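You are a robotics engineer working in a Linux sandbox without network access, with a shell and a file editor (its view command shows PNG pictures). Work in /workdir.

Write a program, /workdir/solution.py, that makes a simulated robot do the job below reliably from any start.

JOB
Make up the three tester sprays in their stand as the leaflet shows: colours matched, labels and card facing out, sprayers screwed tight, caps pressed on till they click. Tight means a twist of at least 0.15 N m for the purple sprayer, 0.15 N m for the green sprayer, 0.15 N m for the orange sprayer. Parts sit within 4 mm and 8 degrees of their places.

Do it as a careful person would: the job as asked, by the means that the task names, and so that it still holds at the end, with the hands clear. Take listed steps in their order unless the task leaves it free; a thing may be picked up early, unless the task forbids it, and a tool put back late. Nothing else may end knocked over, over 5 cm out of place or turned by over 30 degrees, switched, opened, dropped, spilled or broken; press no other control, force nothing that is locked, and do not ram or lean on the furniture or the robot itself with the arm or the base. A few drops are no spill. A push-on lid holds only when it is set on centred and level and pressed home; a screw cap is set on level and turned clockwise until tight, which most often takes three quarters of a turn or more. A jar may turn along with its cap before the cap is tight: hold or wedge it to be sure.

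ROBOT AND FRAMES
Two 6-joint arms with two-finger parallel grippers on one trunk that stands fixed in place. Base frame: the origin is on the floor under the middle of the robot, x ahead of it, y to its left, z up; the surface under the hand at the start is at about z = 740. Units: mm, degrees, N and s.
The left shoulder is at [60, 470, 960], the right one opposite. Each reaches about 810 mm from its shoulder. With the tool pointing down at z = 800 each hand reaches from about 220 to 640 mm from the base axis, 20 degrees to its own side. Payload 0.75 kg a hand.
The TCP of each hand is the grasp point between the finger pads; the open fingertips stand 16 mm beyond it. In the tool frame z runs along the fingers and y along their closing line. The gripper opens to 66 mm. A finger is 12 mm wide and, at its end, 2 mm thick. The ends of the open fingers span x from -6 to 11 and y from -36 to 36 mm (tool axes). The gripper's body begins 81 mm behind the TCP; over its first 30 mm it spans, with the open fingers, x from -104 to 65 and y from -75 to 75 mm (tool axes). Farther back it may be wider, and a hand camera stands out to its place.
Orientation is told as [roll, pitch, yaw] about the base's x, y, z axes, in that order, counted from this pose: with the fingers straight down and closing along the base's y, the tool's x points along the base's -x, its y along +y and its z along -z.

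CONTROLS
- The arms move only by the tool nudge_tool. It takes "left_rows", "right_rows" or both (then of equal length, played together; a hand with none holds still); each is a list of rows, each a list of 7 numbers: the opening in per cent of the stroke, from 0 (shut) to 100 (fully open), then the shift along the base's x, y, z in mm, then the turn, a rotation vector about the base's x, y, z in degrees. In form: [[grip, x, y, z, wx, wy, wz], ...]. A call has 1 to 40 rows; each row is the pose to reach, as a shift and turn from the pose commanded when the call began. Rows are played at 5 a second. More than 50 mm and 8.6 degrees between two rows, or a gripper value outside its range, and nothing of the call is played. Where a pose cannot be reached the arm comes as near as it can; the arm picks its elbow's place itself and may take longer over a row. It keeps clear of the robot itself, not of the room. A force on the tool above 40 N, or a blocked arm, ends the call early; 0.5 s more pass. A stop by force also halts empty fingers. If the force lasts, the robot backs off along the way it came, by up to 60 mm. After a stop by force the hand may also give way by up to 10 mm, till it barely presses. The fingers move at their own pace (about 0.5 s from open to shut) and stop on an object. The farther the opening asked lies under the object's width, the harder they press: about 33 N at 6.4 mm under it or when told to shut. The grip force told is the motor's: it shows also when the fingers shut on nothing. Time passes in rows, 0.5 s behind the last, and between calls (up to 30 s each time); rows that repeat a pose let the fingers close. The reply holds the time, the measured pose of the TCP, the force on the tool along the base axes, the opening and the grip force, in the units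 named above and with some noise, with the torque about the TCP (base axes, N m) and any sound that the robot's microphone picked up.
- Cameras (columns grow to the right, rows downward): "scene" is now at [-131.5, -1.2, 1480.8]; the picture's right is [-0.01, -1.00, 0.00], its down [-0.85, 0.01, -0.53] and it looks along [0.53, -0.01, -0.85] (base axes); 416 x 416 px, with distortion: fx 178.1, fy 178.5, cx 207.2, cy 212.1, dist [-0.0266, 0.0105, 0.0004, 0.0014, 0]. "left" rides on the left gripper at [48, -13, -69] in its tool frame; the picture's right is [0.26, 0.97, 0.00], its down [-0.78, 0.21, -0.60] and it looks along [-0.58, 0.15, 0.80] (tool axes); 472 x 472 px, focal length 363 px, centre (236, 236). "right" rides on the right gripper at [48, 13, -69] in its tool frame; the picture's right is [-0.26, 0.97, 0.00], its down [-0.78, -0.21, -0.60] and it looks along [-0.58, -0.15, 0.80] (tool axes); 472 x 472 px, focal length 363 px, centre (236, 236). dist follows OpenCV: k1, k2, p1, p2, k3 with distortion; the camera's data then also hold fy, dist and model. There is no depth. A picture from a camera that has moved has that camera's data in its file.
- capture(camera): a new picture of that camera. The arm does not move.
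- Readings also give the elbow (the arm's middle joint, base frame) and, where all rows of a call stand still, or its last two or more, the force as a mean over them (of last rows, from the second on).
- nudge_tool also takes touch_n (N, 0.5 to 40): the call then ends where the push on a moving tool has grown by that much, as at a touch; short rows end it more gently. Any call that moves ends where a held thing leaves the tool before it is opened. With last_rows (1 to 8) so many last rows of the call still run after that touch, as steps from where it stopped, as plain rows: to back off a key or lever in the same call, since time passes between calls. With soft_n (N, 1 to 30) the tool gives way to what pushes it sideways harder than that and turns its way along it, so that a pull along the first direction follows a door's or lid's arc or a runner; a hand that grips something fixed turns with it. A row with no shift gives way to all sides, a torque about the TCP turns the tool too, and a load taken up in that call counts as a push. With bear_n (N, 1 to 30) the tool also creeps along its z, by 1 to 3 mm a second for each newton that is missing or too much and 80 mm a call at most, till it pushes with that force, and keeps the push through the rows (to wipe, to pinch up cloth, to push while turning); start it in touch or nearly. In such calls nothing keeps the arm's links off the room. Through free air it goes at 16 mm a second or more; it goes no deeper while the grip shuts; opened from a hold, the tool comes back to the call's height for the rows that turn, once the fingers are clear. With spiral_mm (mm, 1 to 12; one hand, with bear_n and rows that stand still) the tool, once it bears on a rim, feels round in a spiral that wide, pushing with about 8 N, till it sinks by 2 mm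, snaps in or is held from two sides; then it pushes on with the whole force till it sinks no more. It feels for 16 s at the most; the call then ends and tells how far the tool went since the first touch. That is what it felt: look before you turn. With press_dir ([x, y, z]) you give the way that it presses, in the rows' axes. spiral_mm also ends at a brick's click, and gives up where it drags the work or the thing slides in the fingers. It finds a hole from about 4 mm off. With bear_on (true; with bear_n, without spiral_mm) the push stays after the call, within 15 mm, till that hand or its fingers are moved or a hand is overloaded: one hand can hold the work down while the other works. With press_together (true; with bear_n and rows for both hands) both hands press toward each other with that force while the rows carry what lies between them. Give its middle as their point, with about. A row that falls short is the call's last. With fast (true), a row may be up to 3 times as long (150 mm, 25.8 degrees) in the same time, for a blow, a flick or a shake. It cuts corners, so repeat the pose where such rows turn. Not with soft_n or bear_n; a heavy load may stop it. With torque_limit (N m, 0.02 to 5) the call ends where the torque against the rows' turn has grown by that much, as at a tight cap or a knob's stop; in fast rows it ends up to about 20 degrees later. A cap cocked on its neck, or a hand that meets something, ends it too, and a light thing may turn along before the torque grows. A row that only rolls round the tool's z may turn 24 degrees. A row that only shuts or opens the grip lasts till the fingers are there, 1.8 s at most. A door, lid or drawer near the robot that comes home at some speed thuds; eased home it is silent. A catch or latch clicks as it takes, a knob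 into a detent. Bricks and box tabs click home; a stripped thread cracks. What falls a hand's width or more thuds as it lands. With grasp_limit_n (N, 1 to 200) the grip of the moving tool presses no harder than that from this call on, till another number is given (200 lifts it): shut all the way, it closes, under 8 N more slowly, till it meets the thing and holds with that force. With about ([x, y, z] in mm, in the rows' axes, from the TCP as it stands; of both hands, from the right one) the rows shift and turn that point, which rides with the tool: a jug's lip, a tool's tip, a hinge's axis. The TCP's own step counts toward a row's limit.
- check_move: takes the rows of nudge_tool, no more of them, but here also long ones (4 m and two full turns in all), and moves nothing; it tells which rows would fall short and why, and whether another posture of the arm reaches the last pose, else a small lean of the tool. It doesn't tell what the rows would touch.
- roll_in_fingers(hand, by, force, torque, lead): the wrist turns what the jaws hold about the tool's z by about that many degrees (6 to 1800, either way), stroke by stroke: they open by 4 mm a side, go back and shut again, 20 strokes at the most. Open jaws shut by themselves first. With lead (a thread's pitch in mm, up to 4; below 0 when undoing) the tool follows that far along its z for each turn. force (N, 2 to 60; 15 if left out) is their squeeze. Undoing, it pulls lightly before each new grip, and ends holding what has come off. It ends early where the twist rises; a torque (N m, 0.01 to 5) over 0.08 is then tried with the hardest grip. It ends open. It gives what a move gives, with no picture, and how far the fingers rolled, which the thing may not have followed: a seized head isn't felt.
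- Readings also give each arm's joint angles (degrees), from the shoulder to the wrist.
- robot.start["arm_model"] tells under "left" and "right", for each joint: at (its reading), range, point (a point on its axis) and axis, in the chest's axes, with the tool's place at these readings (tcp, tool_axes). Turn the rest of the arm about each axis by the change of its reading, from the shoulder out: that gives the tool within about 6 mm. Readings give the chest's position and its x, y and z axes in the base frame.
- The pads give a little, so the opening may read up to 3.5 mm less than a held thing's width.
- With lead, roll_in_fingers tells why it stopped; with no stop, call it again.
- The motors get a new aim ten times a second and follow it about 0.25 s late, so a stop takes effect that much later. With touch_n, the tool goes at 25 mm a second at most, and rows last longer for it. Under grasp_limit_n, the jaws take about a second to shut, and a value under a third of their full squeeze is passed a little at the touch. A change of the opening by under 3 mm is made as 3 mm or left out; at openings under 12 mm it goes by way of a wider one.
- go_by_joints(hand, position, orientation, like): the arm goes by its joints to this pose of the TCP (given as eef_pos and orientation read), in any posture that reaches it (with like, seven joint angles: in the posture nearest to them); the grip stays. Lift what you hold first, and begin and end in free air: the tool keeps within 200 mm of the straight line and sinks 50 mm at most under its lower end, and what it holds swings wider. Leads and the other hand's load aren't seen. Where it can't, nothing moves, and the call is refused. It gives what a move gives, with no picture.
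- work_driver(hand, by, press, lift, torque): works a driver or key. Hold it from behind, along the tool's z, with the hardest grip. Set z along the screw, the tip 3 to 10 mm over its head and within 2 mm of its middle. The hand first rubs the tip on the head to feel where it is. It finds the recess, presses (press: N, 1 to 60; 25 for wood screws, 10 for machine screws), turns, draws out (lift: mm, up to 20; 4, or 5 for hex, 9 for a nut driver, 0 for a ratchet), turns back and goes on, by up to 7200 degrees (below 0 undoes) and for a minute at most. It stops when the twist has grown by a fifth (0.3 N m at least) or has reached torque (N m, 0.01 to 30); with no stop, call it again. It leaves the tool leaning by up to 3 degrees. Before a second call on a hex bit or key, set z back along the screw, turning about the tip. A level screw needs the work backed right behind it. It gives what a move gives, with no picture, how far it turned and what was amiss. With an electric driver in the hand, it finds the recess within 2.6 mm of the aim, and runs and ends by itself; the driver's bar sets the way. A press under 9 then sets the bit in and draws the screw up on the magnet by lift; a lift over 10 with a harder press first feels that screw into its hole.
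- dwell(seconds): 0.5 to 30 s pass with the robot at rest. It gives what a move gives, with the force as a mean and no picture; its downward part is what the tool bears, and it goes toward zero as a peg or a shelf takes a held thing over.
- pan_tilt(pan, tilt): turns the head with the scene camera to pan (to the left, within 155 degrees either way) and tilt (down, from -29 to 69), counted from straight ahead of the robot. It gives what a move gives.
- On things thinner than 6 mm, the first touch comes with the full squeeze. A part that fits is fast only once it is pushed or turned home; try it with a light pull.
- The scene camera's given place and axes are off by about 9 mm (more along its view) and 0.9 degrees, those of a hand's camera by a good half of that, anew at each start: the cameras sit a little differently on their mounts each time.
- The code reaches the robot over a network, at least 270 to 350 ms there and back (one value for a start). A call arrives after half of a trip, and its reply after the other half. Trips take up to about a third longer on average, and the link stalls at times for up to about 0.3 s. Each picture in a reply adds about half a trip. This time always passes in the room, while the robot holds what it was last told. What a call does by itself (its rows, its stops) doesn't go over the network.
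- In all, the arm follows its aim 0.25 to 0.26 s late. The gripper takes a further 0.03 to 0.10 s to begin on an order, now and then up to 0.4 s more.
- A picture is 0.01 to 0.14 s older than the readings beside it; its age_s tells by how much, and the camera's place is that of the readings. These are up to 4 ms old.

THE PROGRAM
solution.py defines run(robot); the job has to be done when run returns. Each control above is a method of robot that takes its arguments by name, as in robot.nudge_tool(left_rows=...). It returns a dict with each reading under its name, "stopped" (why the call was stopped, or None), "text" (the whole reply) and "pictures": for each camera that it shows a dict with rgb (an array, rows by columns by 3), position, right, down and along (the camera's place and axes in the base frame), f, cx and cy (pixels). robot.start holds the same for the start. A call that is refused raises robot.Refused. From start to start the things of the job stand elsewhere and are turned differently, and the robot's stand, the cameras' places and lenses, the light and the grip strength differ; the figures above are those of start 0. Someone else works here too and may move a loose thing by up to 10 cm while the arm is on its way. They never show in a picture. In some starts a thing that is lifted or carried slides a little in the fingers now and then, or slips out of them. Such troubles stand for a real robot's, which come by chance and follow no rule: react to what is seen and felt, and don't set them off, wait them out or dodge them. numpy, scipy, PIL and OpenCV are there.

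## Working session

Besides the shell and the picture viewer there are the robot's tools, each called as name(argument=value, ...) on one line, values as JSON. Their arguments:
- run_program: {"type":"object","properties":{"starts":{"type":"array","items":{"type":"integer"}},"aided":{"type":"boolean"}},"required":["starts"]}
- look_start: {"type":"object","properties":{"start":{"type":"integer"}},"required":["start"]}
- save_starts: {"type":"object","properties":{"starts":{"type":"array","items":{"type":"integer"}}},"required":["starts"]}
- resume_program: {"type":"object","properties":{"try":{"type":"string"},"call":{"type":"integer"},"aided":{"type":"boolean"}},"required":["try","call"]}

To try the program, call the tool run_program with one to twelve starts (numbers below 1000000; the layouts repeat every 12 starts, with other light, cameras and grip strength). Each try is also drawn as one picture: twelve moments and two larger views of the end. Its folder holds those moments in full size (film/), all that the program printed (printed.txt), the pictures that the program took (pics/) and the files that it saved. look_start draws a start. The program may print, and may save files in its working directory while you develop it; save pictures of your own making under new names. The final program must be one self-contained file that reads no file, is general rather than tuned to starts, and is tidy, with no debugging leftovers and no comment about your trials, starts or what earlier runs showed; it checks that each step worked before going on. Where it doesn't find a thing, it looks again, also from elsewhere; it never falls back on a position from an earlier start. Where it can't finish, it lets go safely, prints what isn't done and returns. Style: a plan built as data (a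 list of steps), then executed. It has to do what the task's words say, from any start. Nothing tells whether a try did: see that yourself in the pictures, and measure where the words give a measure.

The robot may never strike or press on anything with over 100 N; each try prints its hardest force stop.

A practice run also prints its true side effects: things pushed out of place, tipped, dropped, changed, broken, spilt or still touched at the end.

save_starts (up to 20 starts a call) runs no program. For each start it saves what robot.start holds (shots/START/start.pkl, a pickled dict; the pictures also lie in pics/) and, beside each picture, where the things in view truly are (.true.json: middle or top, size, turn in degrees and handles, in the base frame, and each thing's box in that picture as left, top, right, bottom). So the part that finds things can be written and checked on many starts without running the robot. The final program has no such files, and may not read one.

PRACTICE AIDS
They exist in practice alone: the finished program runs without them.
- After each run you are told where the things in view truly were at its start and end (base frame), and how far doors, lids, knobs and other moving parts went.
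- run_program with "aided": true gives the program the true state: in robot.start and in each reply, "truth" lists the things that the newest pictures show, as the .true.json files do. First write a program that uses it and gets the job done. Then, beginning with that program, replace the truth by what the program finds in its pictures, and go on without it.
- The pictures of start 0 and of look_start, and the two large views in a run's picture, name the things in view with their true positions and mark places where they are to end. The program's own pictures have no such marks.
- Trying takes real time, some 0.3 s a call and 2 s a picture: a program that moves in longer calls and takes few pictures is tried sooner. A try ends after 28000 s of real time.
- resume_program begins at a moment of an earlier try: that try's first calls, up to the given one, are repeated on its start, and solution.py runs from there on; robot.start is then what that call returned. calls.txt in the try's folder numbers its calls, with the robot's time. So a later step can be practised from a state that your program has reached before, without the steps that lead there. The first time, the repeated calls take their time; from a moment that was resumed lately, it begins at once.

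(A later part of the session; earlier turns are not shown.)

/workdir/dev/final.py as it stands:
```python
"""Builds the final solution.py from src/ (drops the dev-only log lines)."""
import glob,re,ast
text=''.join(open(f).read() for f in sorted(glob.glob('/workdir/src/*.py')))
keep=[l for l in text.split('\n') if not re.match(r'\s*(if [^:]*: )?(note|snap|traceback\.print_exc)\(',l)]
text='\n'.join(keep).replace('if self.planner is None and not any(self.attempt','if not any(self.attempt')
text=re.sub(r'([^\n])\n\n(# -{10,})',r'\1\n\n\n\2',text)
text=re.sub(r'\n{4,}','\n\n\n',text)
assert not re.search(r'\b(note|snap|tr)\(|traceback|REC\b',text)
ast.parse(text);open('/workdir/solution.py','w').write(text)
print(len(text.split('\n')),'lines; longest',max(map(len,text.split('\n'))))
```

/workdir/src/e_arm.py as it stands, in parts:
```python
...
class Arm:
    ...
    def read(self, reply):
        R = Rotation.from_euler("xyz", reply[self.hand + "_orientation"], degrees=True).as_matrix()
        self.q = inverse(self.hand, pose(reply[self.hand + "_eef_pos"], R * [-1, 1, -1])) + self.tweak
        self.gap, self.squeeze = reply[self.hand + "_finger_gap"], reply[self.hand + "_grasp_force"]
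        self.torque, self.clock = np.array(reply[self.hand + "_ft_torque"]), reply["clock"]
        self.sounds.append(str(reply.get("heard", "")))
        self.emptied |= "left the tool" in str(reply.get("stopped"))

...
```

run_program(starts=[156,157,158,159,160,161,162,163,164,165,166,167], aided=true)

```text
start 156: the program ran to its end; ended at 2046 s after 1089 calls; force stops 0; side effects: none; picture: runs/034_start156/film.png
truly, at the start (base frame, mm): lavender tester bottle middle [491.0, 128.0, 786.0], turned -134.0 degrees; purple scent cartridge middle [634.0, -178.0, 762.0], turned -17.0 degrees; lime tester bottle middle [613.0, 231.0, 786.0], turned 11.0 degrees; green scent cartridge middle [434.0, -248.0, 762.0], turned 145.0 degrees; sandal tester bottle middle [399.0, 222.0, 786.0], turned 84.0 degrees; orange scent cartridge middle [649.0, 50.0, 762.0], turned -148.0 degrees; tester card middle [449.0, -60.0, 772.0], turned -90.0 degrees; purple sprayer middle [381.0, -147.0, 756.0], turned -90.0 degrees; purple spray cap middle [428.0, 46.0, 752.0], turned -85.0 degrees; green sprayer middle [506.0, -419.0, 756.0], turned 109.0 degrees; green spray cap middle [332.0, 37.0, 752.0], turned 60.0 degrees; orange sprayer middle [481.0, -164.0, 756.0], turned -145.0 degrees; orange spray cap middle [311.0, -34.0, 752.0], turned -178.0 degrees; trial floor cleaner bottle middle [465.0, 360.0, 813.0], turned -55.0 degrees
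truly, at the end (base frame, mm): lavender tester bottle middle [551.0, 15.0, 792.0], turned -92.0 degrees; lime tester bottle middle [550.0, -60.0, 792.0], turned -93.0 degrees; sandal tester bottle middle [550.0, -135.0, 792.0], turned -91.0 degrees; tester card middle [601.0, -59.0, 852.0], turned -90.0 degrees; purple sprayer middle [551.0, 15.0, 819.0], turned -1.0 degrees; purple spray cap middle [551.0, 15.0, 863.0], turned -41.0 degrees; green sprayer middle [550.0, -60.0, 819.0], turned -8.0 degrees; green spray cap middle [550.0, -60.0, 863.0], turned 42.0 degrees; orange sprayer middle [550.0, -135.0, 819.0], turned -4.0 degrees; orange spray cap middle [550.0, -135.0, 863.0], turned 164.0 degrees; trial floor cleaner bottle middle [465.0, 360.0, 813.0], turned -55.0 degrees; trial toilet cleaner price card middle [452.0, 492.0, 770.0], turned -90.0 degrees; trial floor cleaner price card middle [452.0, 584.0, 770.0], turned -90.0 degrees; trial bathroom cleaner bottle middle [545.0, 360.0, 813.0], turned 80.0 degrees; trial bathroom cleaner price card middle [452.0, 676.0, 770.0], turned -90.0 degrees; trial toilet cleaner bottle middle [630.0, 356.0, 815.0], turned -115.0 degrees
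UNDONE [] setbacks 0

start 157: the program ran to its end; ended at 2249 s after 1232 calls; force stops 0; side effects: none; picture: runs/034_start157/film.png
truly, at the start (base frame, mm): lavender tester bottle middle [610.0, 178.0, 786.0], turned -99.0 degrees; purple scent cartridge middle [389.0, 5.0, 762.0], turned 111.0 degrees; lime tester bottle middle [451.0, 224.0, 786.0], turned -125.0 degrees; green scent cartridge middle [332.0, -119.0, 762.0], turned -30.0 degrees; sandal tester bottle middle [529.0, 142.0, 786.0], turned -134.0 degrees; orange scent cartridge middle [611.0, -398.0, 762.0], turned 72.0 degrees; tester card middle [449.0, -60.0, 772.0], turned -90.0 degrees; purple sprayer middle [641.0, -269.0, 756.0], turned 26.0 degrees; purple spray cap middle [455.0, -150.0, 752.0], turned 111.0 degrees; green sprayer middle [498.0, -386.0, 756.0], turned 143.0 degrees; green spray cap middle [685.0, 229.0, 752.0], turned -114.0 degrees; orange sprayer middle [564.0, -76.0, 783.0], turned 83.0 degrees; orange spray cap middle [444.0, -204.0, 752.0], turned -27.0 degrees; trial floor cleaner bottle middle [465.0, 360.0, 813.0], turned -55.0 degrees; trial bathroom cleaner bottle middle [545.0, 360.0, 813.0], turned 80.0 degrees
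truly, at the end (base frame, mm): lavender tester bottle middle [550.0, 15.0, 792.0], turned -93.0 degrees; lime tester bottle middle [550.0, -60.0, 792.0], turned -93.0 degrees; sandal tester bottle middle [550.0, -135.0, 792.0], turned -93.0 degrees; tester card middle [601.0, -59.0, 852.0], turned -90.0 degrees; purple sprayer middle [550.0, 15.0, 819.0], turned -135.0 degrees; purple spray cap middle [550.0, 15.0, 863.0], turned 64.0 degrees; green sprayer middle [550.0, -60.0, 819.0], turned -1.0 degrees; green spray cap middle [550.0, -60.0, 863.0], turned -129.0 degrees; orange sprayer middle [550.0, -135.0, 819.0], turned 20.0 degrees; orange spray cap middle [550.0, -135.0, 863.0], turned 4.0 degrees; trial floor cleaner bottle middle [465.0, 360.0, 813.0], turned -55.0 degrees; trial toilet cleaner price card middle [452.0, 492.0, 770.0], turned -90.0 degrees; trial floor cleaner price card middle [452.0, 584.0, 770.0], turned -90.0 degrees; trial bathroom cleaner bottle middle [545.0, 360.0, 813.0], turned 80.0 degrees; trial bathroom cleaner price card middle [452.0, 676.0, 770.0], turned -90.0 degrees; trial toilet cleaner bottle middle [630.0, 356.0, 815.0], turned -115.0 degrees
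UNDONE [] setbacks 1

start 158: the program ran to its end; ended at 2236 s after 1155 calls; force stops 0; side effects: none; picture: runs/034_start158/film.png
truly, at the start (base frame, mm): lavender tester bottle middle [520.0, 157.0, 786.0], turned 71.0 degrees; purple scent cartridge middle [404.0, -148.0, 762.0], turned 154.0 degrees; lime tester bottle middle [604.0, 134.0, 786.0], turned 86.0 degrees; green scent cartridge middle [656.0, -155.0, 762.0], turned 81.0 degrees; sandal tester bottle middle [417.0, 142.0, 786.0], turned 108.0 degrees; orange scent cartridge middle [509.0, -390.0, 762.0], turned -168.0 degrees; tester card middle [449.0, -60.0, 772.0], turned -90.0 degrees; purple sprayer middle [478.0, -201.0, 756.0], turned 147.0 degrees; purple spray cap middle [360.0, -40.0, 752.0], turned 103.0 degrees; green sprayer middle [674.0, -352.0, 756.0], turned -125.0 degrees; green spray cap middle [493.0, 57.0, 752.0], turned 172.0 degrees; orange sprayer middle [359.0, -95.0, 756.0], turned 179.0 degrees; orange spray cap middle [372.0, 45.0, 752.0], turned -164.0 degrees; trial floor cleaner bottle middle [465.0, 360.0, 813.0], turned -55.0 degrees; trial bathroom cleaner bottle middle [545.0, 360.0, 813.0], turned 80.0 degrees
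truly, at the end (base frame, mm): lavender tester bottle middle [549.0, 15.0, 792.0], turned -92.0 degrees; lime tester bottle middle [550.0, -59.0, 792.0], turned -92.0 degrees; sandal tester bottle middle [550.0, -135.0, 792.0], turned -93.0 degrees; tester card middle [600.0, -59.0, 852.0], turned -90.0 degrees; purple sprayer middle [549.0, 15.0, 819.0], turned 6.0 degrees; purple spray cap middle [549.0, 15.0, 863.0], turned 89.0 degrees; green sprayer middle [550.0, -59.0, 819.0], turned 66.0 degrees; green spray cap middle [550.0, -59.0, 863.0], turned 177.0 degrees; orange sprayer middle [550.0, -135.0, 819.0], turned 63.0 degrees; orange spray cap middle [550.0, -135.0, 863.0], turned 160.0 degrees; trial floor cleaner bottle middle [465.0, 360.0, 813.0], turned -55.0 degrees; trial toilet cleaner price card middle [452.0, 492.0, 770.0], turned -90.0 degrees; trial floor cleaner price card middle [452.0, 584.0, 770.0], turned -90.0 degrees; trial bathroom cleaner bottle middle [545.0, 360.0, 813.0], turned 80.0 degrees; trial bathroom cleaner price card middle [452.0, 676.0, 770.0], turned -90.0 degrees; trial toilet cleaner bottle middle [630.0, 356.0, 815.0], turned -115.0 degrees
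UNDONE [] setbacks 2

start 159: the program ran to its end; ended at 2031 s after 1112 calls; force stops 0; side effects: none; picture: runs/034_start159/film.png
truly, at the start (base frame, mm): lavender tester bottle middle [304.0, -175.0, 786.0], turned -141.0 degrees; purple scent cartridge middle [488.0, 48.0, 762.0], turned -64.0 degrees; lime tester bottle middle [603.0, 7.0, 786.0], turned 102.0 degrees; green scent cartridge middle [620.0, -270.0, 762.0], turned -64.0 degrees; sandal tester bottle middle [326.0, -46.0, 786.0], turned 67.0 degrees; orange scent cartridge middle [301.0, -273.0, 762.0], turned -111.0 degrees; tester card middle [399.0, -110.0, 772.0], turned -90.0 degrees; purple sprayer middle [416.0, -231.0, 756.0], turned -16.0 degrees; purple spray cap middle [579.0, 101.0, 752.0], turned 89.0 degrees; green sprayer middle [666.0, -175.0, 776.0], turned 136.0 degrees; green spray cap middle [405.0, 25.0, 752.0], turned 118.0 degrees; orange sprayer middle [601.0, -142.0, 756.0], turned 153.0 degrees; orange spray cap middle [395.0, 112.0, 752.0], turned 129.0 degrees; trial floor cleaner bottle middle [415.0, 310.0, 813.0], turned -55.0 degrees; trial bathroom cleaner bottle middle [495.0, 310.0, 813.0], turned 80.0 degrees; trial toilet cleaner bottle middle [580.0, 306.0, 815.0], turned -115.0 degrees
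truly, at the end (base frame, mm): lavender tester bottle middle [500.0, -34.0, 792.0], turned -92.0 degrees; lime tester bottle middle [500.0, -110.0, 792.0], turned -91.0 degrees; sandal tester bottle middle [500.0, -185.0, 792.0], turned -92.0 degrees; tester card middle [551.0, -109.0, 852.0], turned -90.0 degrees; purple sprayer middle [500.0, -34.0, 819.0], turned -45.0 degrees; purple spray cap middle [500.0, -34.0, 863.0], turned 77.0 degrees; green sprayer middle [500.0, -110.0, 819.0], turned 50.0 degrees; green spray cap middle [500.0, -110.0, 863.0], turned 102.0 degrees; orange sprayer middle [500.0, -185.0, 819.0], turned 40.0 degrees; orange spray cap middle [500.0, -185.0, 863.0], turned 144.0 degrees; trial toilet cleaner price card middle [402.0, 442.0, 770.0], turned -90.0 degrees; trial floor cleaner price card middle [402.0, 534.0, 770.0], turned -90.0 degrees; trial floor cleaner bottle middle [415.0, 310.0, 813.0], turned -55.0 degrees; trial bathroom cleaner price card middle [402.0, 626.0, 770.0], turned -90.0 degrees; trial bathroom cleaner bottle middle [495.0, 310.0, 813.0], turned 80.0 degrees; trial disinfectant price card middle [404.0, 718.0, 770.0], turned -90.0 degrees
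UNDONE [] setbacks 0

start 160: the program ran to its end; ended at 2072 s after 1086 calls; force stops 0; side effects: none; picture: runs/034_start160/film.png
truly, at the start (base frame, mm): lavender tester bottle middle [473.0, 133.0, 786.0], turned -168.0 degrees; purple scent cartridge middle [319.0, -49.0, 762.0], turned -128.0 degrees; lime tester bottle middle [694.0, 225.0, 786.0], turned -108.0 degrees; green scent cartridge middle [600.0, -317.0, 762.0], turned 22.0 degrees; sandal tester bottle middle [581.0, 72.0, 786.0], turned 106.0 degrees; orange scent cartridge middle [572.0, -197.0, 749.0], turned -97.0 degrees; tester card middle [399.0, -60.0, 772.0], turned -90.0 degrees; purple sprayer middle [399.0, -155.0, 756.0], turned -2.0 degrees; purple spray cap middle [326.0, 43.0, 752.0], turned -103.0 degrees; green sprayer middle [518.0, -206.0, 760.0], turned -37.0 degrees; green spray cap middle [461.0, 225.0, 752.0], turned 156.0 degrees; orange sprayer middle [484.0, -23.0, 781.0], turned 90.0 degrees; orange spray cap middle [514.0, 242.0, 752.0], turned 163.0 degrees; trial floor cleaner bottle middle [415.0, 360.0, 813.0], turned -55.0 degrees; trial bathroom cleaner bottle middle [495.0, 360.0, 813.0], turned 80.0 degrees; trial toilet cleaner bottle middle [580.0, 356.0, 815.0], turned -115.0 degrees
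truly, at the end (base frame, mm): lavender tester bottle middle [500.0, 15.0, 792.0], turned -91.0 degrees; lime tester bottle middle [500.0, -60.0, 792.0], turned -93.0 degrees; sandal tester bottle middle [500.0, -135.0, 792.0], turned -93.0 degrees; tester card middle [551.0, -59.0, 852.0], turned -90.0 degrees; purple sprayer middle [500.0, 15.0, 819.0], turned -31.0 degrees; purple spray cap middle [500.0, 15.0, 863.0], turned -93.0 degrees; green sprayer middle [500.0, -60.0, 819.0], turned 15.0 degrees; green spray cap middle [500.0, -60.0, 863.0], turned 97.0 degrees; orange sprayer middle [500.0, -135.0, 819.0], turned -93.0 degrees; orange spray cap middle [500.0, -135.0, 863.0], turned 116.0 degrees; trial floor cleaner bottle middle [415.0, 360.0, 813.0], turned -55.0 degrees; trial toilet cleaner price card middle [402.0, 492.0, 770.0], turned -90.0 degrees; trial floor cleaner price card middle [402.0, 584.0, 770.0], turned -90.0 degrees; trial bathroom cleaner bottle middle [495.0, 360.0, 813.0], turned 80.0 degrees; trial bathroom cleaner price card middle [402.0, 676.0, 770.0], turned -90.0 degrees; trial toilet cleaner bottle middle [580.0, 356.0, 815.0], turned -115.0 degrees
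UNDONE [] setbacks 0

start 161: the program ran to its end; ended at 1956 s after 1086 calls; force stops 0; side effects: none; picture: runs/034_start161/film.png
truly, at the start (base frame, mm): lavender tester bottle middle [360.0, -48.0, 786.0], turned 97.0 degrees; purple scent cartridge middle [450.0, -151.0, 762.0], turned 91.0 degrees; lime tester bottle middle [683.0, 261.0, 786.0], turned -129.0 degrees; green scent cartridge middle [580.0, -204.0, 749.0], turned 166.0 degrees; sandal tester bottle middle [512.0, 101.0, 786.0], turned -86.0 degrees; orange scent cartridge middle [612.0, 92.0, 762.0], turned -60.0 degrees; tester card middle [449.0, -60.0, 772.0], turned -90.0 degrees; purple sprayer middle [354.0, -219.0, 756.0], turned 32.0 degrees; purple spray cap middle [545.0, 186.0, 752.0], turned 142.0 degrees; green sprayer middle [586.0, -352.0, 793.0], turned 170.0 degrees; green spray cap middle [482.0, 229.0, 752.0], turned 112.0 degrees; orange sprayer middle [381.0, -333.0, 756.0], turned -56.0 degrees; orange spray cap middle [459.0, 128.0, 752.0], turned -179.0 degrees; trial floor cleaner bottle middle [465.0, 360.0, 813.0], turned -55.0 degrees
truly, at the end (base frame, mm): lavender tester bottle middle [551.0, 15.0, 792.0], turned -90.0 degrees; lime tester bottle middle [550.0, -60.0, 792.0], turned -93.0 degrees; sandal tester bottle middle [550.0, -135.0, 792.0], turned -93.0 degrees; tester card middle [601.0, -59.0, 852.0], turned -90.0 degrees; purple sprayer middle [551.0, 15.0, 819.0], turned -7.0 degrees; purple spray cap middle [551.0, 15.0, 863.0], turned 83.0 degrees; green sprayer middle [550.0, -60.0, 819.0], turned 0.0 degrees; green spray cap middle [550.0, -60.0, 863.0], turned 69.0 degrees; orange sprayer middle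 [550.0, -135.0, 819.0], turned 62.0 degrees; orange spray cap middle [550.0, -135.0, 863.0], turned -167.0 degrees; trial floor cleaner bottle middle [465.0, 360.0, 813.0], turned -55.0 degrees; trial toilet cleaner price card middle [452.0, 492.0, 770.0], turned -90.0 degrees; trial floor cleaner price card middle [452.0, 584.0, 770.0], turned -90.0 degrees; trial bathroom cleaner bottle middle [545.0, 360.0, 813.0], turned 80.0 degrees; trial bathroom cleaner price card middle [452.0, 676.0, 770.0], turned -90.0 degrees; trial toilet cleaner bottle middle [630.0, 356.0, 815.0], turned -115.0 degrees
UNDONE [] setbacks 0

start 162: the program ran to its end; ended at 2224 s after 1153 calls; force stops 0; side effects: none; picture: runs/034_start162/film.png
truly, at the start (base frame, mm): lavender tester bottle middle [381.0, 191.0, 786.0], turned 25.0 degrees; purple scent cartridge middle [585.0, -221.0, 762.0], turned 88.0 degrees; lime tester bottle middle [762.0, 279.0, 786.0], turned 96.0 degrees; green scent cartridge middle [498.0, -126.0, 762.0], turned 38.0 degrees; sandal tester bottle middle [530.0, 172.0, 786.0], turned -146.0 degrees; orange scent cartridge middle [416.0, -163.0, 762.0], turned 42.0 degrees; tester card middle [449.0, -60.0, 772.0], turned -90.0 degrees; purple sprayer middle [650.0, -117.0, 756.0], turned -90.0 degrees; purple spray cap middle [424.0, 72.0, 752.0], turned 37.0 degrees; green sprayer middle [408.0, -320.0, 756.0], turned -102.0 degrees; green spray cap middle [353.0, -99.0, 752.0], turned -156.0 degrees; orange sprayer middle [348.0, -41.0, 756.0], turned -8.0 degrees; orange spray cap middle [478.0, 258.0, 752.0], turned 7.0 degrees; trial floor cleaner bottle middle [465.0, 360.0, 813.0], turned -55.0 degrees
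truly, at the end (base frame, mm): lavender tester bottle middle [550.0, 15.0, 792.0], turned -93.0 degrees; lime tester bottle middle [550.0, -60.0, 792.0], turned -93.0 degrees; sandal tester bottle middle [550.0, -134.0, 792.0], turned -91.0 degrees; tester card middle [601.0, -60.0, 852.0], turned -90.0 degrees; purple sprayer middle [550.0, 15.0, 819.0], turned -21.0 degrees; purple spray cap middle [550.0, 15.0, 863.0], turned 7.0 degrees; green sprayer middle [550.0, -60.0, 819.0], turned -16.0 degrees; green spray cap middle [550.0, -60.0, 863.0], turned 141.0 degrees; orange sprayer middle [550.0, -134.0, 819.0], turned -11.0 degrees; orange spray cap middle [550.0, -134.0, 863.0], turned 142.0 degrees; trial floor cleaner bottle middle [465.0, 360.0, 813.0], turned -55.0 degrees; trial toilet cleaner price card middle [452.0, 492.0, 770.0], turned -90.0 degrees; trial floor cleaner price card middle [452.0, 584.0, 770.0], turned -90.0 degrees; trial bathroom cleaner bottle middle [545.0, 360.0, 813.0], turned 80.0 degrees; trial bathroom cleaner price card middle [452.0, 676.0, 770.0], turned -90.0 degrees; trial toilet cleaner bottle middle [630.0, 356.0, 815.0], turned -115.0 degrees
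UNDONE [] setbacks 1

start 163: the program ran to its end; ended at 2124 s after 1152 calls; force stops 0; side effects: none; picture: runs/034_start163/film.png
truly, at the start (base frame, mm): lavender tester bottle middle [369.0, 46.0, 786.0], turned -32.0 degrees; purple scent cartridge middle [394.0, -193.0, 762.0], turned 143.0 degrees; lime tester bottle middle [639.0, -10.0, 786.0], turned 17.0 degrees; green scent cartridge middle [476.0, -400.0, 762.0], turned -148.0 degrees; sandal tester bottle middle [528.0, 124.0, 786.0], turned -5.0 degrees; orange scent cartridge middle [659.0, -439.0, 762.0], turned -54.0 degrees; tester card middle [449.0, -60.0, 772.0], turned -90.0 degrees; purple sprayer middle [391.0, -367.0, 756.0], turned 91.0 degrees; purple spray cap middle [508.0, 260.0, 752.0], turned 11.0 degrees; green sprayer middle [306.0, -221.0, 756.0], turned -42.0 degrees; green spray cap middle [498.0, -157.0, 752.0], turned 163.0 degrees; orange sprayer middle [442.0, -302.0, 756.0], turned -78.0 degrees; orange spray cap middle [658.0, 222.0, 752.0], turned 68.0 degrees; trial floor cleaner bottle middle [465.0, 360.0, 813.0], turned -55.0 degrees
truly, at the end (base frame, mm): lavender tester bottle middle [551.0, 14.0, 792.0], turned -91.0 degrees; lime tester bottle middle [550.0, -60.0, 792.0], turned -92.0 degrees; sandal tester bottle middle [551.0, -134.0, 792.0], turned -90.0 degrees; tester card middle [601.0, -60.0, 852.0], turned -90.0 degrees; purple sprayer middle [551.0, 14.0, 819.0], turned 3.0 degrees; purple spray cap middle [551.0, 14.0, 863.0], turned -65.0 degrees; green sprayer middle [550.0, -60.0, 819.0], turned 6.0 degrees; green spray cap middle [550.0, -60.0, 863.0], turned -135.0 degrees; orange sprayer middle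 [551.0, -134.0, 819.0], turned -24.0 degrees; orange spray cap middle [551.0, -134.0, 863.0], turned -41.0 degrees; trial floor cleaner bottle middle [465.0, 360.0, 813.0], turned -55.0 degrees; trial toilet cleaner price card middle [452.0, 492.0, 770.0], turned -90.0 degrees; trial floor cleaner price card middle [452.0, 584.0, 770.0], turned -90.0 degrees; trial bathroom cleaner bottle middle [545.0, 360.0, 813.0], turned 80.0 degrees; trial bathroom cleaner price card middle [452.0, 676.0, 770.0], turned -90.0 degrees; trial toilet cleaner bottle middle [630.0, 356.0, 815.0], turned -115.0 degrees
UNDONE [] setbacks 1

start 164: the program ran to its end; ended at 2154 s after 1114 calls; force stops 0; side effects: none; picture: runs/034_start164/film.png
truly, at the start (base frame, mm): lavender tester bottle middle [444.0, 36.0, 786.0], turned 50.0 degrees; purple scent cartridge middle [595.0, -115.0, 762.0], turned 96.0 degrees; lime tester bottle middle [677.0, 45.0, 786.0], turned -15.0 degrees; green scent cartridge middle [386.0, -333.0, 762.0], turned 26.0 degrees; sandal tester bottle middle [562.0, 97.0, 786.0], turned -100.0 degrees; orange scent cartridge middle [444.0, -255.0, 762.0], turned 127.0 degrees; tester card middle [399.0, -210.0, 772.0], turned -90.0 degrees; purple sprayer middle [590.0, -373.0, 756.0], turned -13.0 degrees; purple spray cap middle [278.0, -222.0, 752.0], turned -167.0 degrees; green sprayer middle [582.0, -330.0, 756.0], turned -18.0 degrees; green spray cap middle [359.0, -104.0, 752.0], turned 67.0 degrees; orange sprayer middle [478.0, -351.0, 756.0], turned -28.0 degrees; orange spray cap middle [291.0, -150.0, 752.0], turned 0.0 degrees; trial floor cleaner bottle middle [415.0, 210.0, 813.0], turned -55.0 degrees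; trial bathroom cleaner bottle middle [495.0, 210.0, 813.0], turned 80.0 degrees; trial toilet cleaner bottle middle [580.0, 206.0, 815.0], turned -115.0 degrees
truly, at the end (base frame, mm): lavender tester bottle middle [500.0, -135.0, 792.0], turned -92.0 degrees; lime tester bottle middle [500.0, -209.0, 792.0], turned -92.0 degrees; sandal tester bottle middle [500.0, -285.0, 792.0], turned -93.0 degrees; tester card middle [552.0, -210.0, 852.0], turned -90.0 degrees; purple sprayer middle [500.0, -135.0, 819.0], turned -39.0 degrees; purple spray cap middle [500.0, -135.0, 863.0], turned -172.0 degrees; green sprayer middle [500.0, -209.0, 819.0], turned -31.0 degrees; green spray cap middle [500.0, -209.0, 863.0], turned 65.0 degrees; orange sprayer middle [500.0, -285.0, 819.0], turned 4.0 degrees; orange spray cap middle [500.0, -285.0, 863.0], turned -34.0 degrees; trial floor cleaner price card middle [402.0, 434.0, 770.0], turned -90.0 degrees; trial bathroom cleaner price card middle [402.0, 526.0, 770.0], turned -90.0 degrees; trial toilet cleaner price card middle [402.0, 342.0, 770.0], turned -90.0 degrees; trial disinfectant price card middle [404.0, 618.0, 770.0], turned -90.0 degrees; trial floor cleaner bottle middle [415.0, 210.0, 813.0], turned -55.0 degrees; trial disinfectant bottle middle [410.0, 745.0, 806.0], turned 40.0 degrees
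UNDONE [] setbacks 1

start 165: the program ran to its end; ended at 1947 s after 1034 calls; force stops 0; side effects: none; picture: runs/034_start165/film.png
truly, at the start (base frame, mm): lavender tester bottle middle [321.0, 213.0, 786.0], turned 33.0 degrees; purple scent cartridge middle [526.0, -186.0, 749.0], turned 96.0 degrees; lime tester bottle middle [624.0, 130.0, 786.0], turned 51.0 degrees; green scent cartridge middle [489.0, -122.0, 762.0], turned -174.0 degrees; sandal tester bottle middle [347.0, 45.0, 786.0], turned 126.0 degrees; orange scent cartridge middle [401.0, -280.0, 762.0], turned 113.0 degrees; tester card middle [449.0, -60.0, 772.0], turned -90.0 degrees; purple sprayer middle [642.0, -176.0, 756.0], turned -68.0 degrees; purple spray cap middle [518.0, 187.0, 752.0], turned -179.0 degrees; green sprayer middle [408.0, -145.0, 756.0], turned 67.0 degrees; green spray cap middle [511.0, 132.0, 752.0], turned -11.0 degrees; orange sprayer middle [677.0, -332.0, 756.0], turned -147.0 degrees; orange spray cap middle [448.0, 52.0, 752.0], turned -131.0 degrees; trial floor cleaner bottle middle [465.0, 360.0, 813.0], turned -55.0 degrees; trial bathroom cleaner bottle middle [545.0, 360.0, 813.0], turned 80.0 degrees; trial toilet cleaner bottle middle [630.0, 356.0, 815.0], turned -115.0 degrees
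truly, at the end (base frame, mm): lavender tester bottle middle [550.0, 15.0, 792.0], turned -92.0 degrees; lime tester bottle middle [550.0, -60.0, 792.0], turned -92.0 degrees; sandal tester bottle middle [550.0, -135.0, 792.0], turned -93.0 degrees; tester card middle [601.0, -59.0, 852.0], turned -90.0 degrees; purple sprayer middle [550.0, 15.0, 819.0], turned -44.0 degrees; purple spray cap middle [550.0, 15.0, 863.0], turned -142.0 degrees; green sprayer middle [550.0, -60.0, 819.0], turned -40.0 degrees; green spray cap middle [550.0, -60.0, 863.0], turned -41.0 degrees; orange sprayer middle [550.0, -135.0, 819.0], turned 6.0 degrees; orange spray cap middle [550.0, -135.0, 863.0], turned -162.0 degrees; trial floor cleaner bottle middle [465.0, 360.0, 813.0], turned -55.0 degrees; trial toilet cleaner price card middle [452.0, 492.0, 770.0], turned -90.0 degrees; trial floor cleaner price card middle [452.0, 584.0, 770.0], turned -90.0 degrees; trial bathroom cleaner bottle middle [545.0, 360.0, 813.0], turned 80.0 degrees; trial bathroom cleaner price card middle [452.0, 676.0, 770.0], turned -90.0 degrees; trial toilet cleaner bottle middle [630.0, 356.0, 815.0], turned -115.0 degrees
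UNDONE [] setbacks 0

start 166: the program ran to its end; ended at 2132 s after 1080 calls; force stops 0; side effects: none; picture: runs/034_start166/film.png
truly, at the start (base frame, mm): lavender tester bottle middle [517.0, 216.0, 786.0], turned -34.0 degrees; purple scent cartridge middle [588.0, -397.0, 762.0], turned -92.0 degrees; lime tester bottle middle [506.0, 123.0, 786.0], turned 4.0 degrees; green scent cartridge middle [426.0, -418.0, 762.0], turned 90.0 degrees; sandal tester bottle middle [327.0, 126.0, 786.0], turned -37.0 degrees; orange scent cartridge middle [476.0, -374.0, 762.0], turned -113.0 degrees; tester card middle [399.0, -60.0, 772.0], turned -90.0 degrees; purple sprayer middle [486.0, -194.0, 756.0], turned 175.0 degrees; purple spray cap middle [439.0, -114.0, 752.0], turned 145.0 degrees; green sprayer middle [391.0, -268.0, 756.0], turned -79.0 degrees; green spray cap middle [342.0, 16.0, 752.0], turned -104.0 degrees; orange sprayer middle [304.0, -180.0, 756.0], turned -178.0 degrees; orange spray cap middle [391.0, 211.0, 752.0], turned -177.0 degrees; trial floor cleaner bottle middle [415.0, 360.0, 813.0], turned -55.0 degrees; trial bathroom cleaner bottle middle [495.0, 360.0, 813.0], turned 80.0 degrees
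truly, at the end (base frame, mm): lavender tester bottle middle [500.0, 15.0, 792.0], turned -93.0 degrees; lime tester bottle middle [500.0, -60.0, 792.0], turned -93.0 degrees; sandal tester bottle middle [500.0, -135.0, 792.0], turned -92.0 degrees; tester card middle [551.0, -60.0, 852.0], turned -90.0 degrees; purple sprayer middle [500.0, 15.0, 819.0], turned 37.0 degrees; purple spray cap middle [500.0, 15.0, 863.0], turned 89.0 degrees; green sprayer middle [500.0, -60.0, 819.0], turned 71.0 degrees; green spray cap middle [500.0, -60.0, 863.0], turned -97.0 degrees; orange sprayer middle [500.0, -135.0, 819.0], turned -2.0 degrees; orange spray cap middle [500.0, -135.0, 863.0], turned 86.0 degrees; trial floor cleaner bottle middle [415.0, 360.0, 813.0], turned -55.0 degrees; trial toilet cleaner price card middle [402.0, 492.0, 770.0], turned -90.0 degrees; trial floor cleaner price card middle [402.0, 584.0, 770.0], turned -90.0 degrees; trial bathroom cleaner bottle middle [495.0, 360.0, 813.0], turned 80.0 degrees; trial bathroom cleaner price card middle [402.0, 676.0, 770.0], turned -90.0 degrees; trial toilet cleaner bottle middle [580.0, 356.0, 815.0], turned -115.0 degrees
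UNDONE [] setbacks 2

start 167: the program ran to its end; ended at 2175 s after 1152 calls; force stops 0; side effects: none; picture: runs/034_start167/film.png
truly, at the start (base frame, mm): lavender tester bottle middle [501.0, 169.0, 786.0], turned -169.0 degrees; purple scent cartridge middle [613.0, -364.0, 762.0], turned 170.0 degrees; lime tester bottle middle [544.0, 102.0, 786.0], turned -78.0 degrees; green scent cartridge middle [368.0, -270.0, 762.0], turned -115.0 degrees; sandal tester bottle middle [362.0, 68.0, 786.0], turned -142.0 degrees; orange scent cartridge middle [608.0, -169.0, 762.0], turned 3.0 degrees; tester card middle [399.0, -160.0, 772.0], turned -90.0 degrees; purple sprayer middle [482.0, -547.0, 756.0], turned 0.0 degrees; purple spray cap middle [553.0, 3.0, 752.0], turned -148.0 degrees; green sprayer middle [515.0, -315.0, 759.0], turned -112.0 degrees; orange sprayer middle [280.0, -175.0, 756.0], turned 78.0 degrees; orange spray cap middle [612.0, 142.0, 752.0], turned -108.0 degrees; trial floor cleaner bottle middle [415.0, 260.0, 813.0], turned -55.0 degrees; trial bathroom cleaner bottle middle [495.0, 260.0, 813.0], turned 80.0 degrees; trial toilet cleaner bottle middle [580.0, 256.0, 815.0], turned -115.0 degrees; trial toilet cleaner price card middle [402.0, 392.0, 770.0], turned -90.0 degrees
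truly, at the end (base frame, mm): lavender tester bottle middle [500.0, -84.0, 792.0], turned -92.0 degrees; lime tester bottle middle [500.0, -160.0, 792.0], turned -93.0 degrees; sandal tester bottle middle [499.0, -236.0, 792.0], turned -90.0 degrees; tester card middle [551.0, -160.0, 852.0], turned -90.0 degrees; purple sprayer middle [500.0, -84.0, 819.0], turned -15.0 degrees; purple spray cap middle [500.0, -84.0, 863.0], turned -162.0 degrees; green sprayer middle [500.0, -160.0, 819.0], turned -118.0 degrees; green spray cap middle [500.0, -160.0, 863.0], turned 163.0 degrees; orange sprayer middle [499.0, -236.0, 819.0], turned 69.0 degrees; orange spray cap middle [499.0, -236.0, 863.0], turned 159.0 degrees; trial floor cleaner price card middle [402.0, 484.0, 770.0], turned -90.0 degrees; trial toilet cleaner price card middle [402.0, 392.0, 770.0], turned -90.0 degrees; trial bathroom cleaner price card middle [402.0, 576.0, 770.0], turned -90.0 degrees; trial floor cleaner bottle middle [415.0, 260.0, 813.0], turned -55.0 degrees; trial disinfectant price card middle [403.0, 668.0, 770.0], turned -90.0 degrees; trial bathroom cleaner bottle middle [495.0, 260.0, 813.0], turned 80.0 degrees
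UNDONE [] setbacks 1
```

```bash
cd /workdir; diff -rq src bak/src_034; python3 - <<'E'
import re,glob,numpy as np
tw=[];snaps=0;cl=[];
for f in sorted(glob.glob('runs/034_start*/out.txt')):
    t=open(f).read()
    for m in re.finditer(r'tight \w+ sprayer .*?base=([\d.-]+) last=\[(.*?)\]',t):
        tw.append(max(map(float,m[2].split(',')[-2:]))-float(m[1]))
        if float(m[2].split(',')[-1])-float(m[1])<0.2: print(f,m[0])
    n=len(re.findall('heard.*(snap|click)',t));snaps+=n
    for m in re.finditer(r'\[(\d+)\] clings  scores=\[(.*?)\] aside=\[(.*?)\]',t):
        s=list(map(float,m[2].split(',')));cl.append(s)
        if np.argmax(s)>0: print(f[5:17],m[0])
    print(f[5:17],n,re.findall(r'Setback: (.{0,70})',t))
cl=np.array(cl);print('tight',len(tw),'min',min(tw),'snaps',snaps,'checks',len(cl),'alarms',(cl.argmax(1)>0).sum(),'upright score pct',np.percentile(cl[:,0],[0,5,50]))
E
```

```text
034_start156 3 []
034_start157 [607] clings  scores=[0.13, 0.47, 0.15] aside=[-0.4, -6.0, 7.3]
034_start157 3 ['the left arm stopped in row 7 (left hand): the held thing left the too']
runs/034_start158/out.txt tight green sprayer hand=right lean=20.00 n=2 base=0.33 last=[0.36, 0.3]
034_start158 3 ['the purple sprayer is not as it was.', 'the fingers do not get to the green sprayer.']
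034_start159 3 []
034_start160 3 []
034_start161 3 []
034_start162 3 ['the orange cap is not as it was.']
034_start163 3 ['the green sprayer is not as it was.']
034_start164 3 ['the orange sprayer is not as it was.']
034_start165 3 []
034_start166 3 ['the right arm stopped in row 9 (right hand): the held thing left the t', 'the green cap is not as it was.']
034_start167 3 ['the right arm stopped in row 6 (right hand): the held thing left the t']
tight 36 min 0.02999999999999997 snaps 36 checks 245 alarms 1 upright score pct [0.13 0.39 0.51]
```

```bash
cd /workdir && cat dev/final.py; diff -r bak/src_027 src
```

```text
"""Builds the final solution.py from src/ (drops the dev-only log lines)."""
import glob,re,ast
text=''.join(open(f).read() for f in sorted(glob.glob('/workdir/src/*.py')))
keep=[l for l in text.split('\n') if not re.match(r'\s*(if [^:]*: )?(note|snap|traceback\.print_exc)\(',l)]
text='\n'.join(keep).replace('if self.planner is None and not any(self.attempt','if not any(self.attempt')
text=re.sub(r'([^\n])\n\n(# -{10,})',r'\1\n\n\n\2',text)
text=re.sub(r'\n{4,}','\n\n\n',text)
assert not re.search(r'\b(note|snap|tr)\(|traceback|REC\b',text)
ast.parse(text);open('/workdir/solution.py','w').write(text)
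print(len(text.split('\n')),'lines; longest',max(map(len,text.split('\n'))))
diff -r bak/src_027/a_kin.py src/a_kin.py
55c55
<     return Rotation.from_rotvec(vector, degrees=True).as_matrix()
---
>     return Rotation.from_rotvec(np.reshape(vector, (-1, 3)), degrees=True).as_matrix().reshape(*np.shape(vector), 3)
diff -r bak/src_027/d_find.py src/d_find.py
281c281,306
< def find_bottles(views, bodies, places):
---
> def perched_bottles(views, stand, bodies, cell=6):
>     """Poses at which the views may show a bottle that has fallen onto the stand, light against the dark."""
>     grid = np.moveaxis(np.mgrid[-72:73:cell, -150:151:cell, 6:115:cell], 0, -1)
>     cells = carry(stand.T, grid.reshape(-1, 3))
>     light, dark = np.zeros((2, len(cells)))
>     for view in views:
>         pixels, shown = view.project(cells), view.shows(cells, bodies)
>         pale = view.pick((view.channels[GREY] > 1080) | (view.tints != GREY), pixels)
>         light += shown & pale & (view.pick(view.bare([stand], 0), pixels) == 0)
>         dark += shown & ~pale
>     worth = ((light - 3 * dark) / (light + 3 * dark + 1)).reshape(grid.shape[:3])
>     peak = np.unravel_index(ndimage.gaussian_filter(worth, 12 / cell, mode="constant").argmax(), worth.shape)
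>     rng, inside = np.random.default_rng(0), np.mgrid[-18:19:6, -18:19:6, -32:33:8].reshape(3, -1).T
>     poses = pose(grid[peak], rot(rng.normal(0, 120, (3, 200, 3))))
>     for spread in 0.8 ** np.arange(14):
>         indices = (carry(poses, inside) - grid[0, 0, 0]) / cell
>         scores = ndimage.map_coordinates(worth, np.moveaxis(indices, -1, 0), order=1).mean(-1)
>         best = poses[np.arange(len(poses)), scores.argmax(1)]
>         steps = spread * rng.normal(0, (6, 6, 6, 15, 15, 15), (len(best), 60, 6)) * (np.arange(60) > 0)[:, None]
>         poses = best[:, None] @ pose(steps[..., :3], rot(steps[..., 3:]))
>     note("perched", scores=np.round(scores.max(1), 2).tolist())
>     return [stand.T @ T @ pose(R=rx(flip) @ rz(roll)) @ pose(-35 * UP)
>             for T in best[scores.max(1) > 0.4] for flip in (0, 180) for roll in (0, 30, 60)]
> 
> 
> def find_bottles(views, bodies, places, spread=(3, 3, 0.7, 0.3, 0.3, 15)):
285c310
<     scores = [fit(bottle, views, bodies, (3, 3, 0.7, 0.3, 0.3, 15), WIDE[1:]) for bottle in bottles]
---
>     scores = [fit(bottle, views, bodies, spread, WIDE[1:]) for bottle in bottles]
diff -r bak/src_027/g_bench.py src/g_bench.py
149,150c149,151
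<             places = standing_bottles(views) + lying_bottles(views, self.bodies)
<             guesses = [bottle for score, bottle in find_bottles(views, self.bodies, places)
---
>             found = find_bottles(views, self.bodies, standing_bottles(views) + lying_bottles(views, self.bodies))
>             found += find_bottles(views, self.bodies, perched_bottles(views, self.stand, self.bodies), ANYHOW)
>             guesses = [bottle for score, bottle in sorted(found, key=lambda pair: -pair[0])
diff -r bak/src_027/h_job.py src/h_job.py
152c152
<         """Opens the fingers and draws them back."""
---
>         """Opens the fingers and takes them away."""
154a155,157
>         self.draw_back(arm)
> 
>     def draw_back(self, arm):
329a333,349
>     def clings(self, sprayer, view):
>         """Whether the view shows the sprayer leaning toward one of the open fingers."""
>         across, seat = unit(view.tool[:3, 1] * [1, 1, 0]), pose([*sprayer.p[:2], self.home(sprayer)[2, 3] + 1.5])
>         ways = [sprayer.at(nudged(seat, lean * np.r_[1.4 * across, np.cross(UP, across)])) for lean in (0, -4, 4)]
>         scores = [fit(way, [view], self.besides(sprayer), (2, 2, 2, 1, 1, 1), (20, *WIDE)) for way in ways]
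>         note("clings", scores=np.round(scores, 2).tolist(), aside=np.round([(way.p - seat[:3, 3]) @ across for way in ways], 1).tolist())
>         return np.argmax(scores) > 0
> 
>     def open_on_collar(self, sprayer, arm):
>         """Opens the fingers. A collar that clings to one of them comes free when they shut gently and open again."""
>         arm.jaws(44)
>         for _ in range(3):
>             if not self.clings(sprayer, self.look(arm)):
>                 return
>             arm.jaws(0, 12)
>             arm.jaws(44)
> 
347a368
>             self.open_on_collar(sprayer, arm)
350c371
<                 self.let_go(sprayer, arm)
---
>                 self.draw_back(arm)
352d372
<             arm.jaws(44)
```

```bash
cd /workdir && cat dev/final.py && ls bak
```

```text
"""Builds the final solution.py from src/ (drops the dev-only log lines)."""
import glob,re,ast
text=''.join(open(f).read() for f in sorted(glob.glob('/workdir/src/*.py')))
keep=[l for l in text.split('\n') if not re.match(r'\s*(if [^:]*: )?(note|snap|traceback\.print_exc)\(',l)]
text='\n'.join(keep).replace('if self.planner is None and not any(self.attempt','if not any(self.attempt')
text=re.sub(r'([^\n])\n\n(# -{10,})',r'\1\n\n\n\2',text)
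text=re.sub(r'\n{4,}','\n\n\n',text)
assert not re.search(r'\b(note|snap|tr)\(|traceback|REC\b',text)
ast.parse(text);open('/workdir/solution.py','w').write(text)
print(len(text.split('\n')),'lines; longest',max(map(len,text.split('\n'))))
final_027.py
src_017
src_019
src_020
src_025
src_026
src_027
src_034
src_1815
src_1830
src_before_030
```

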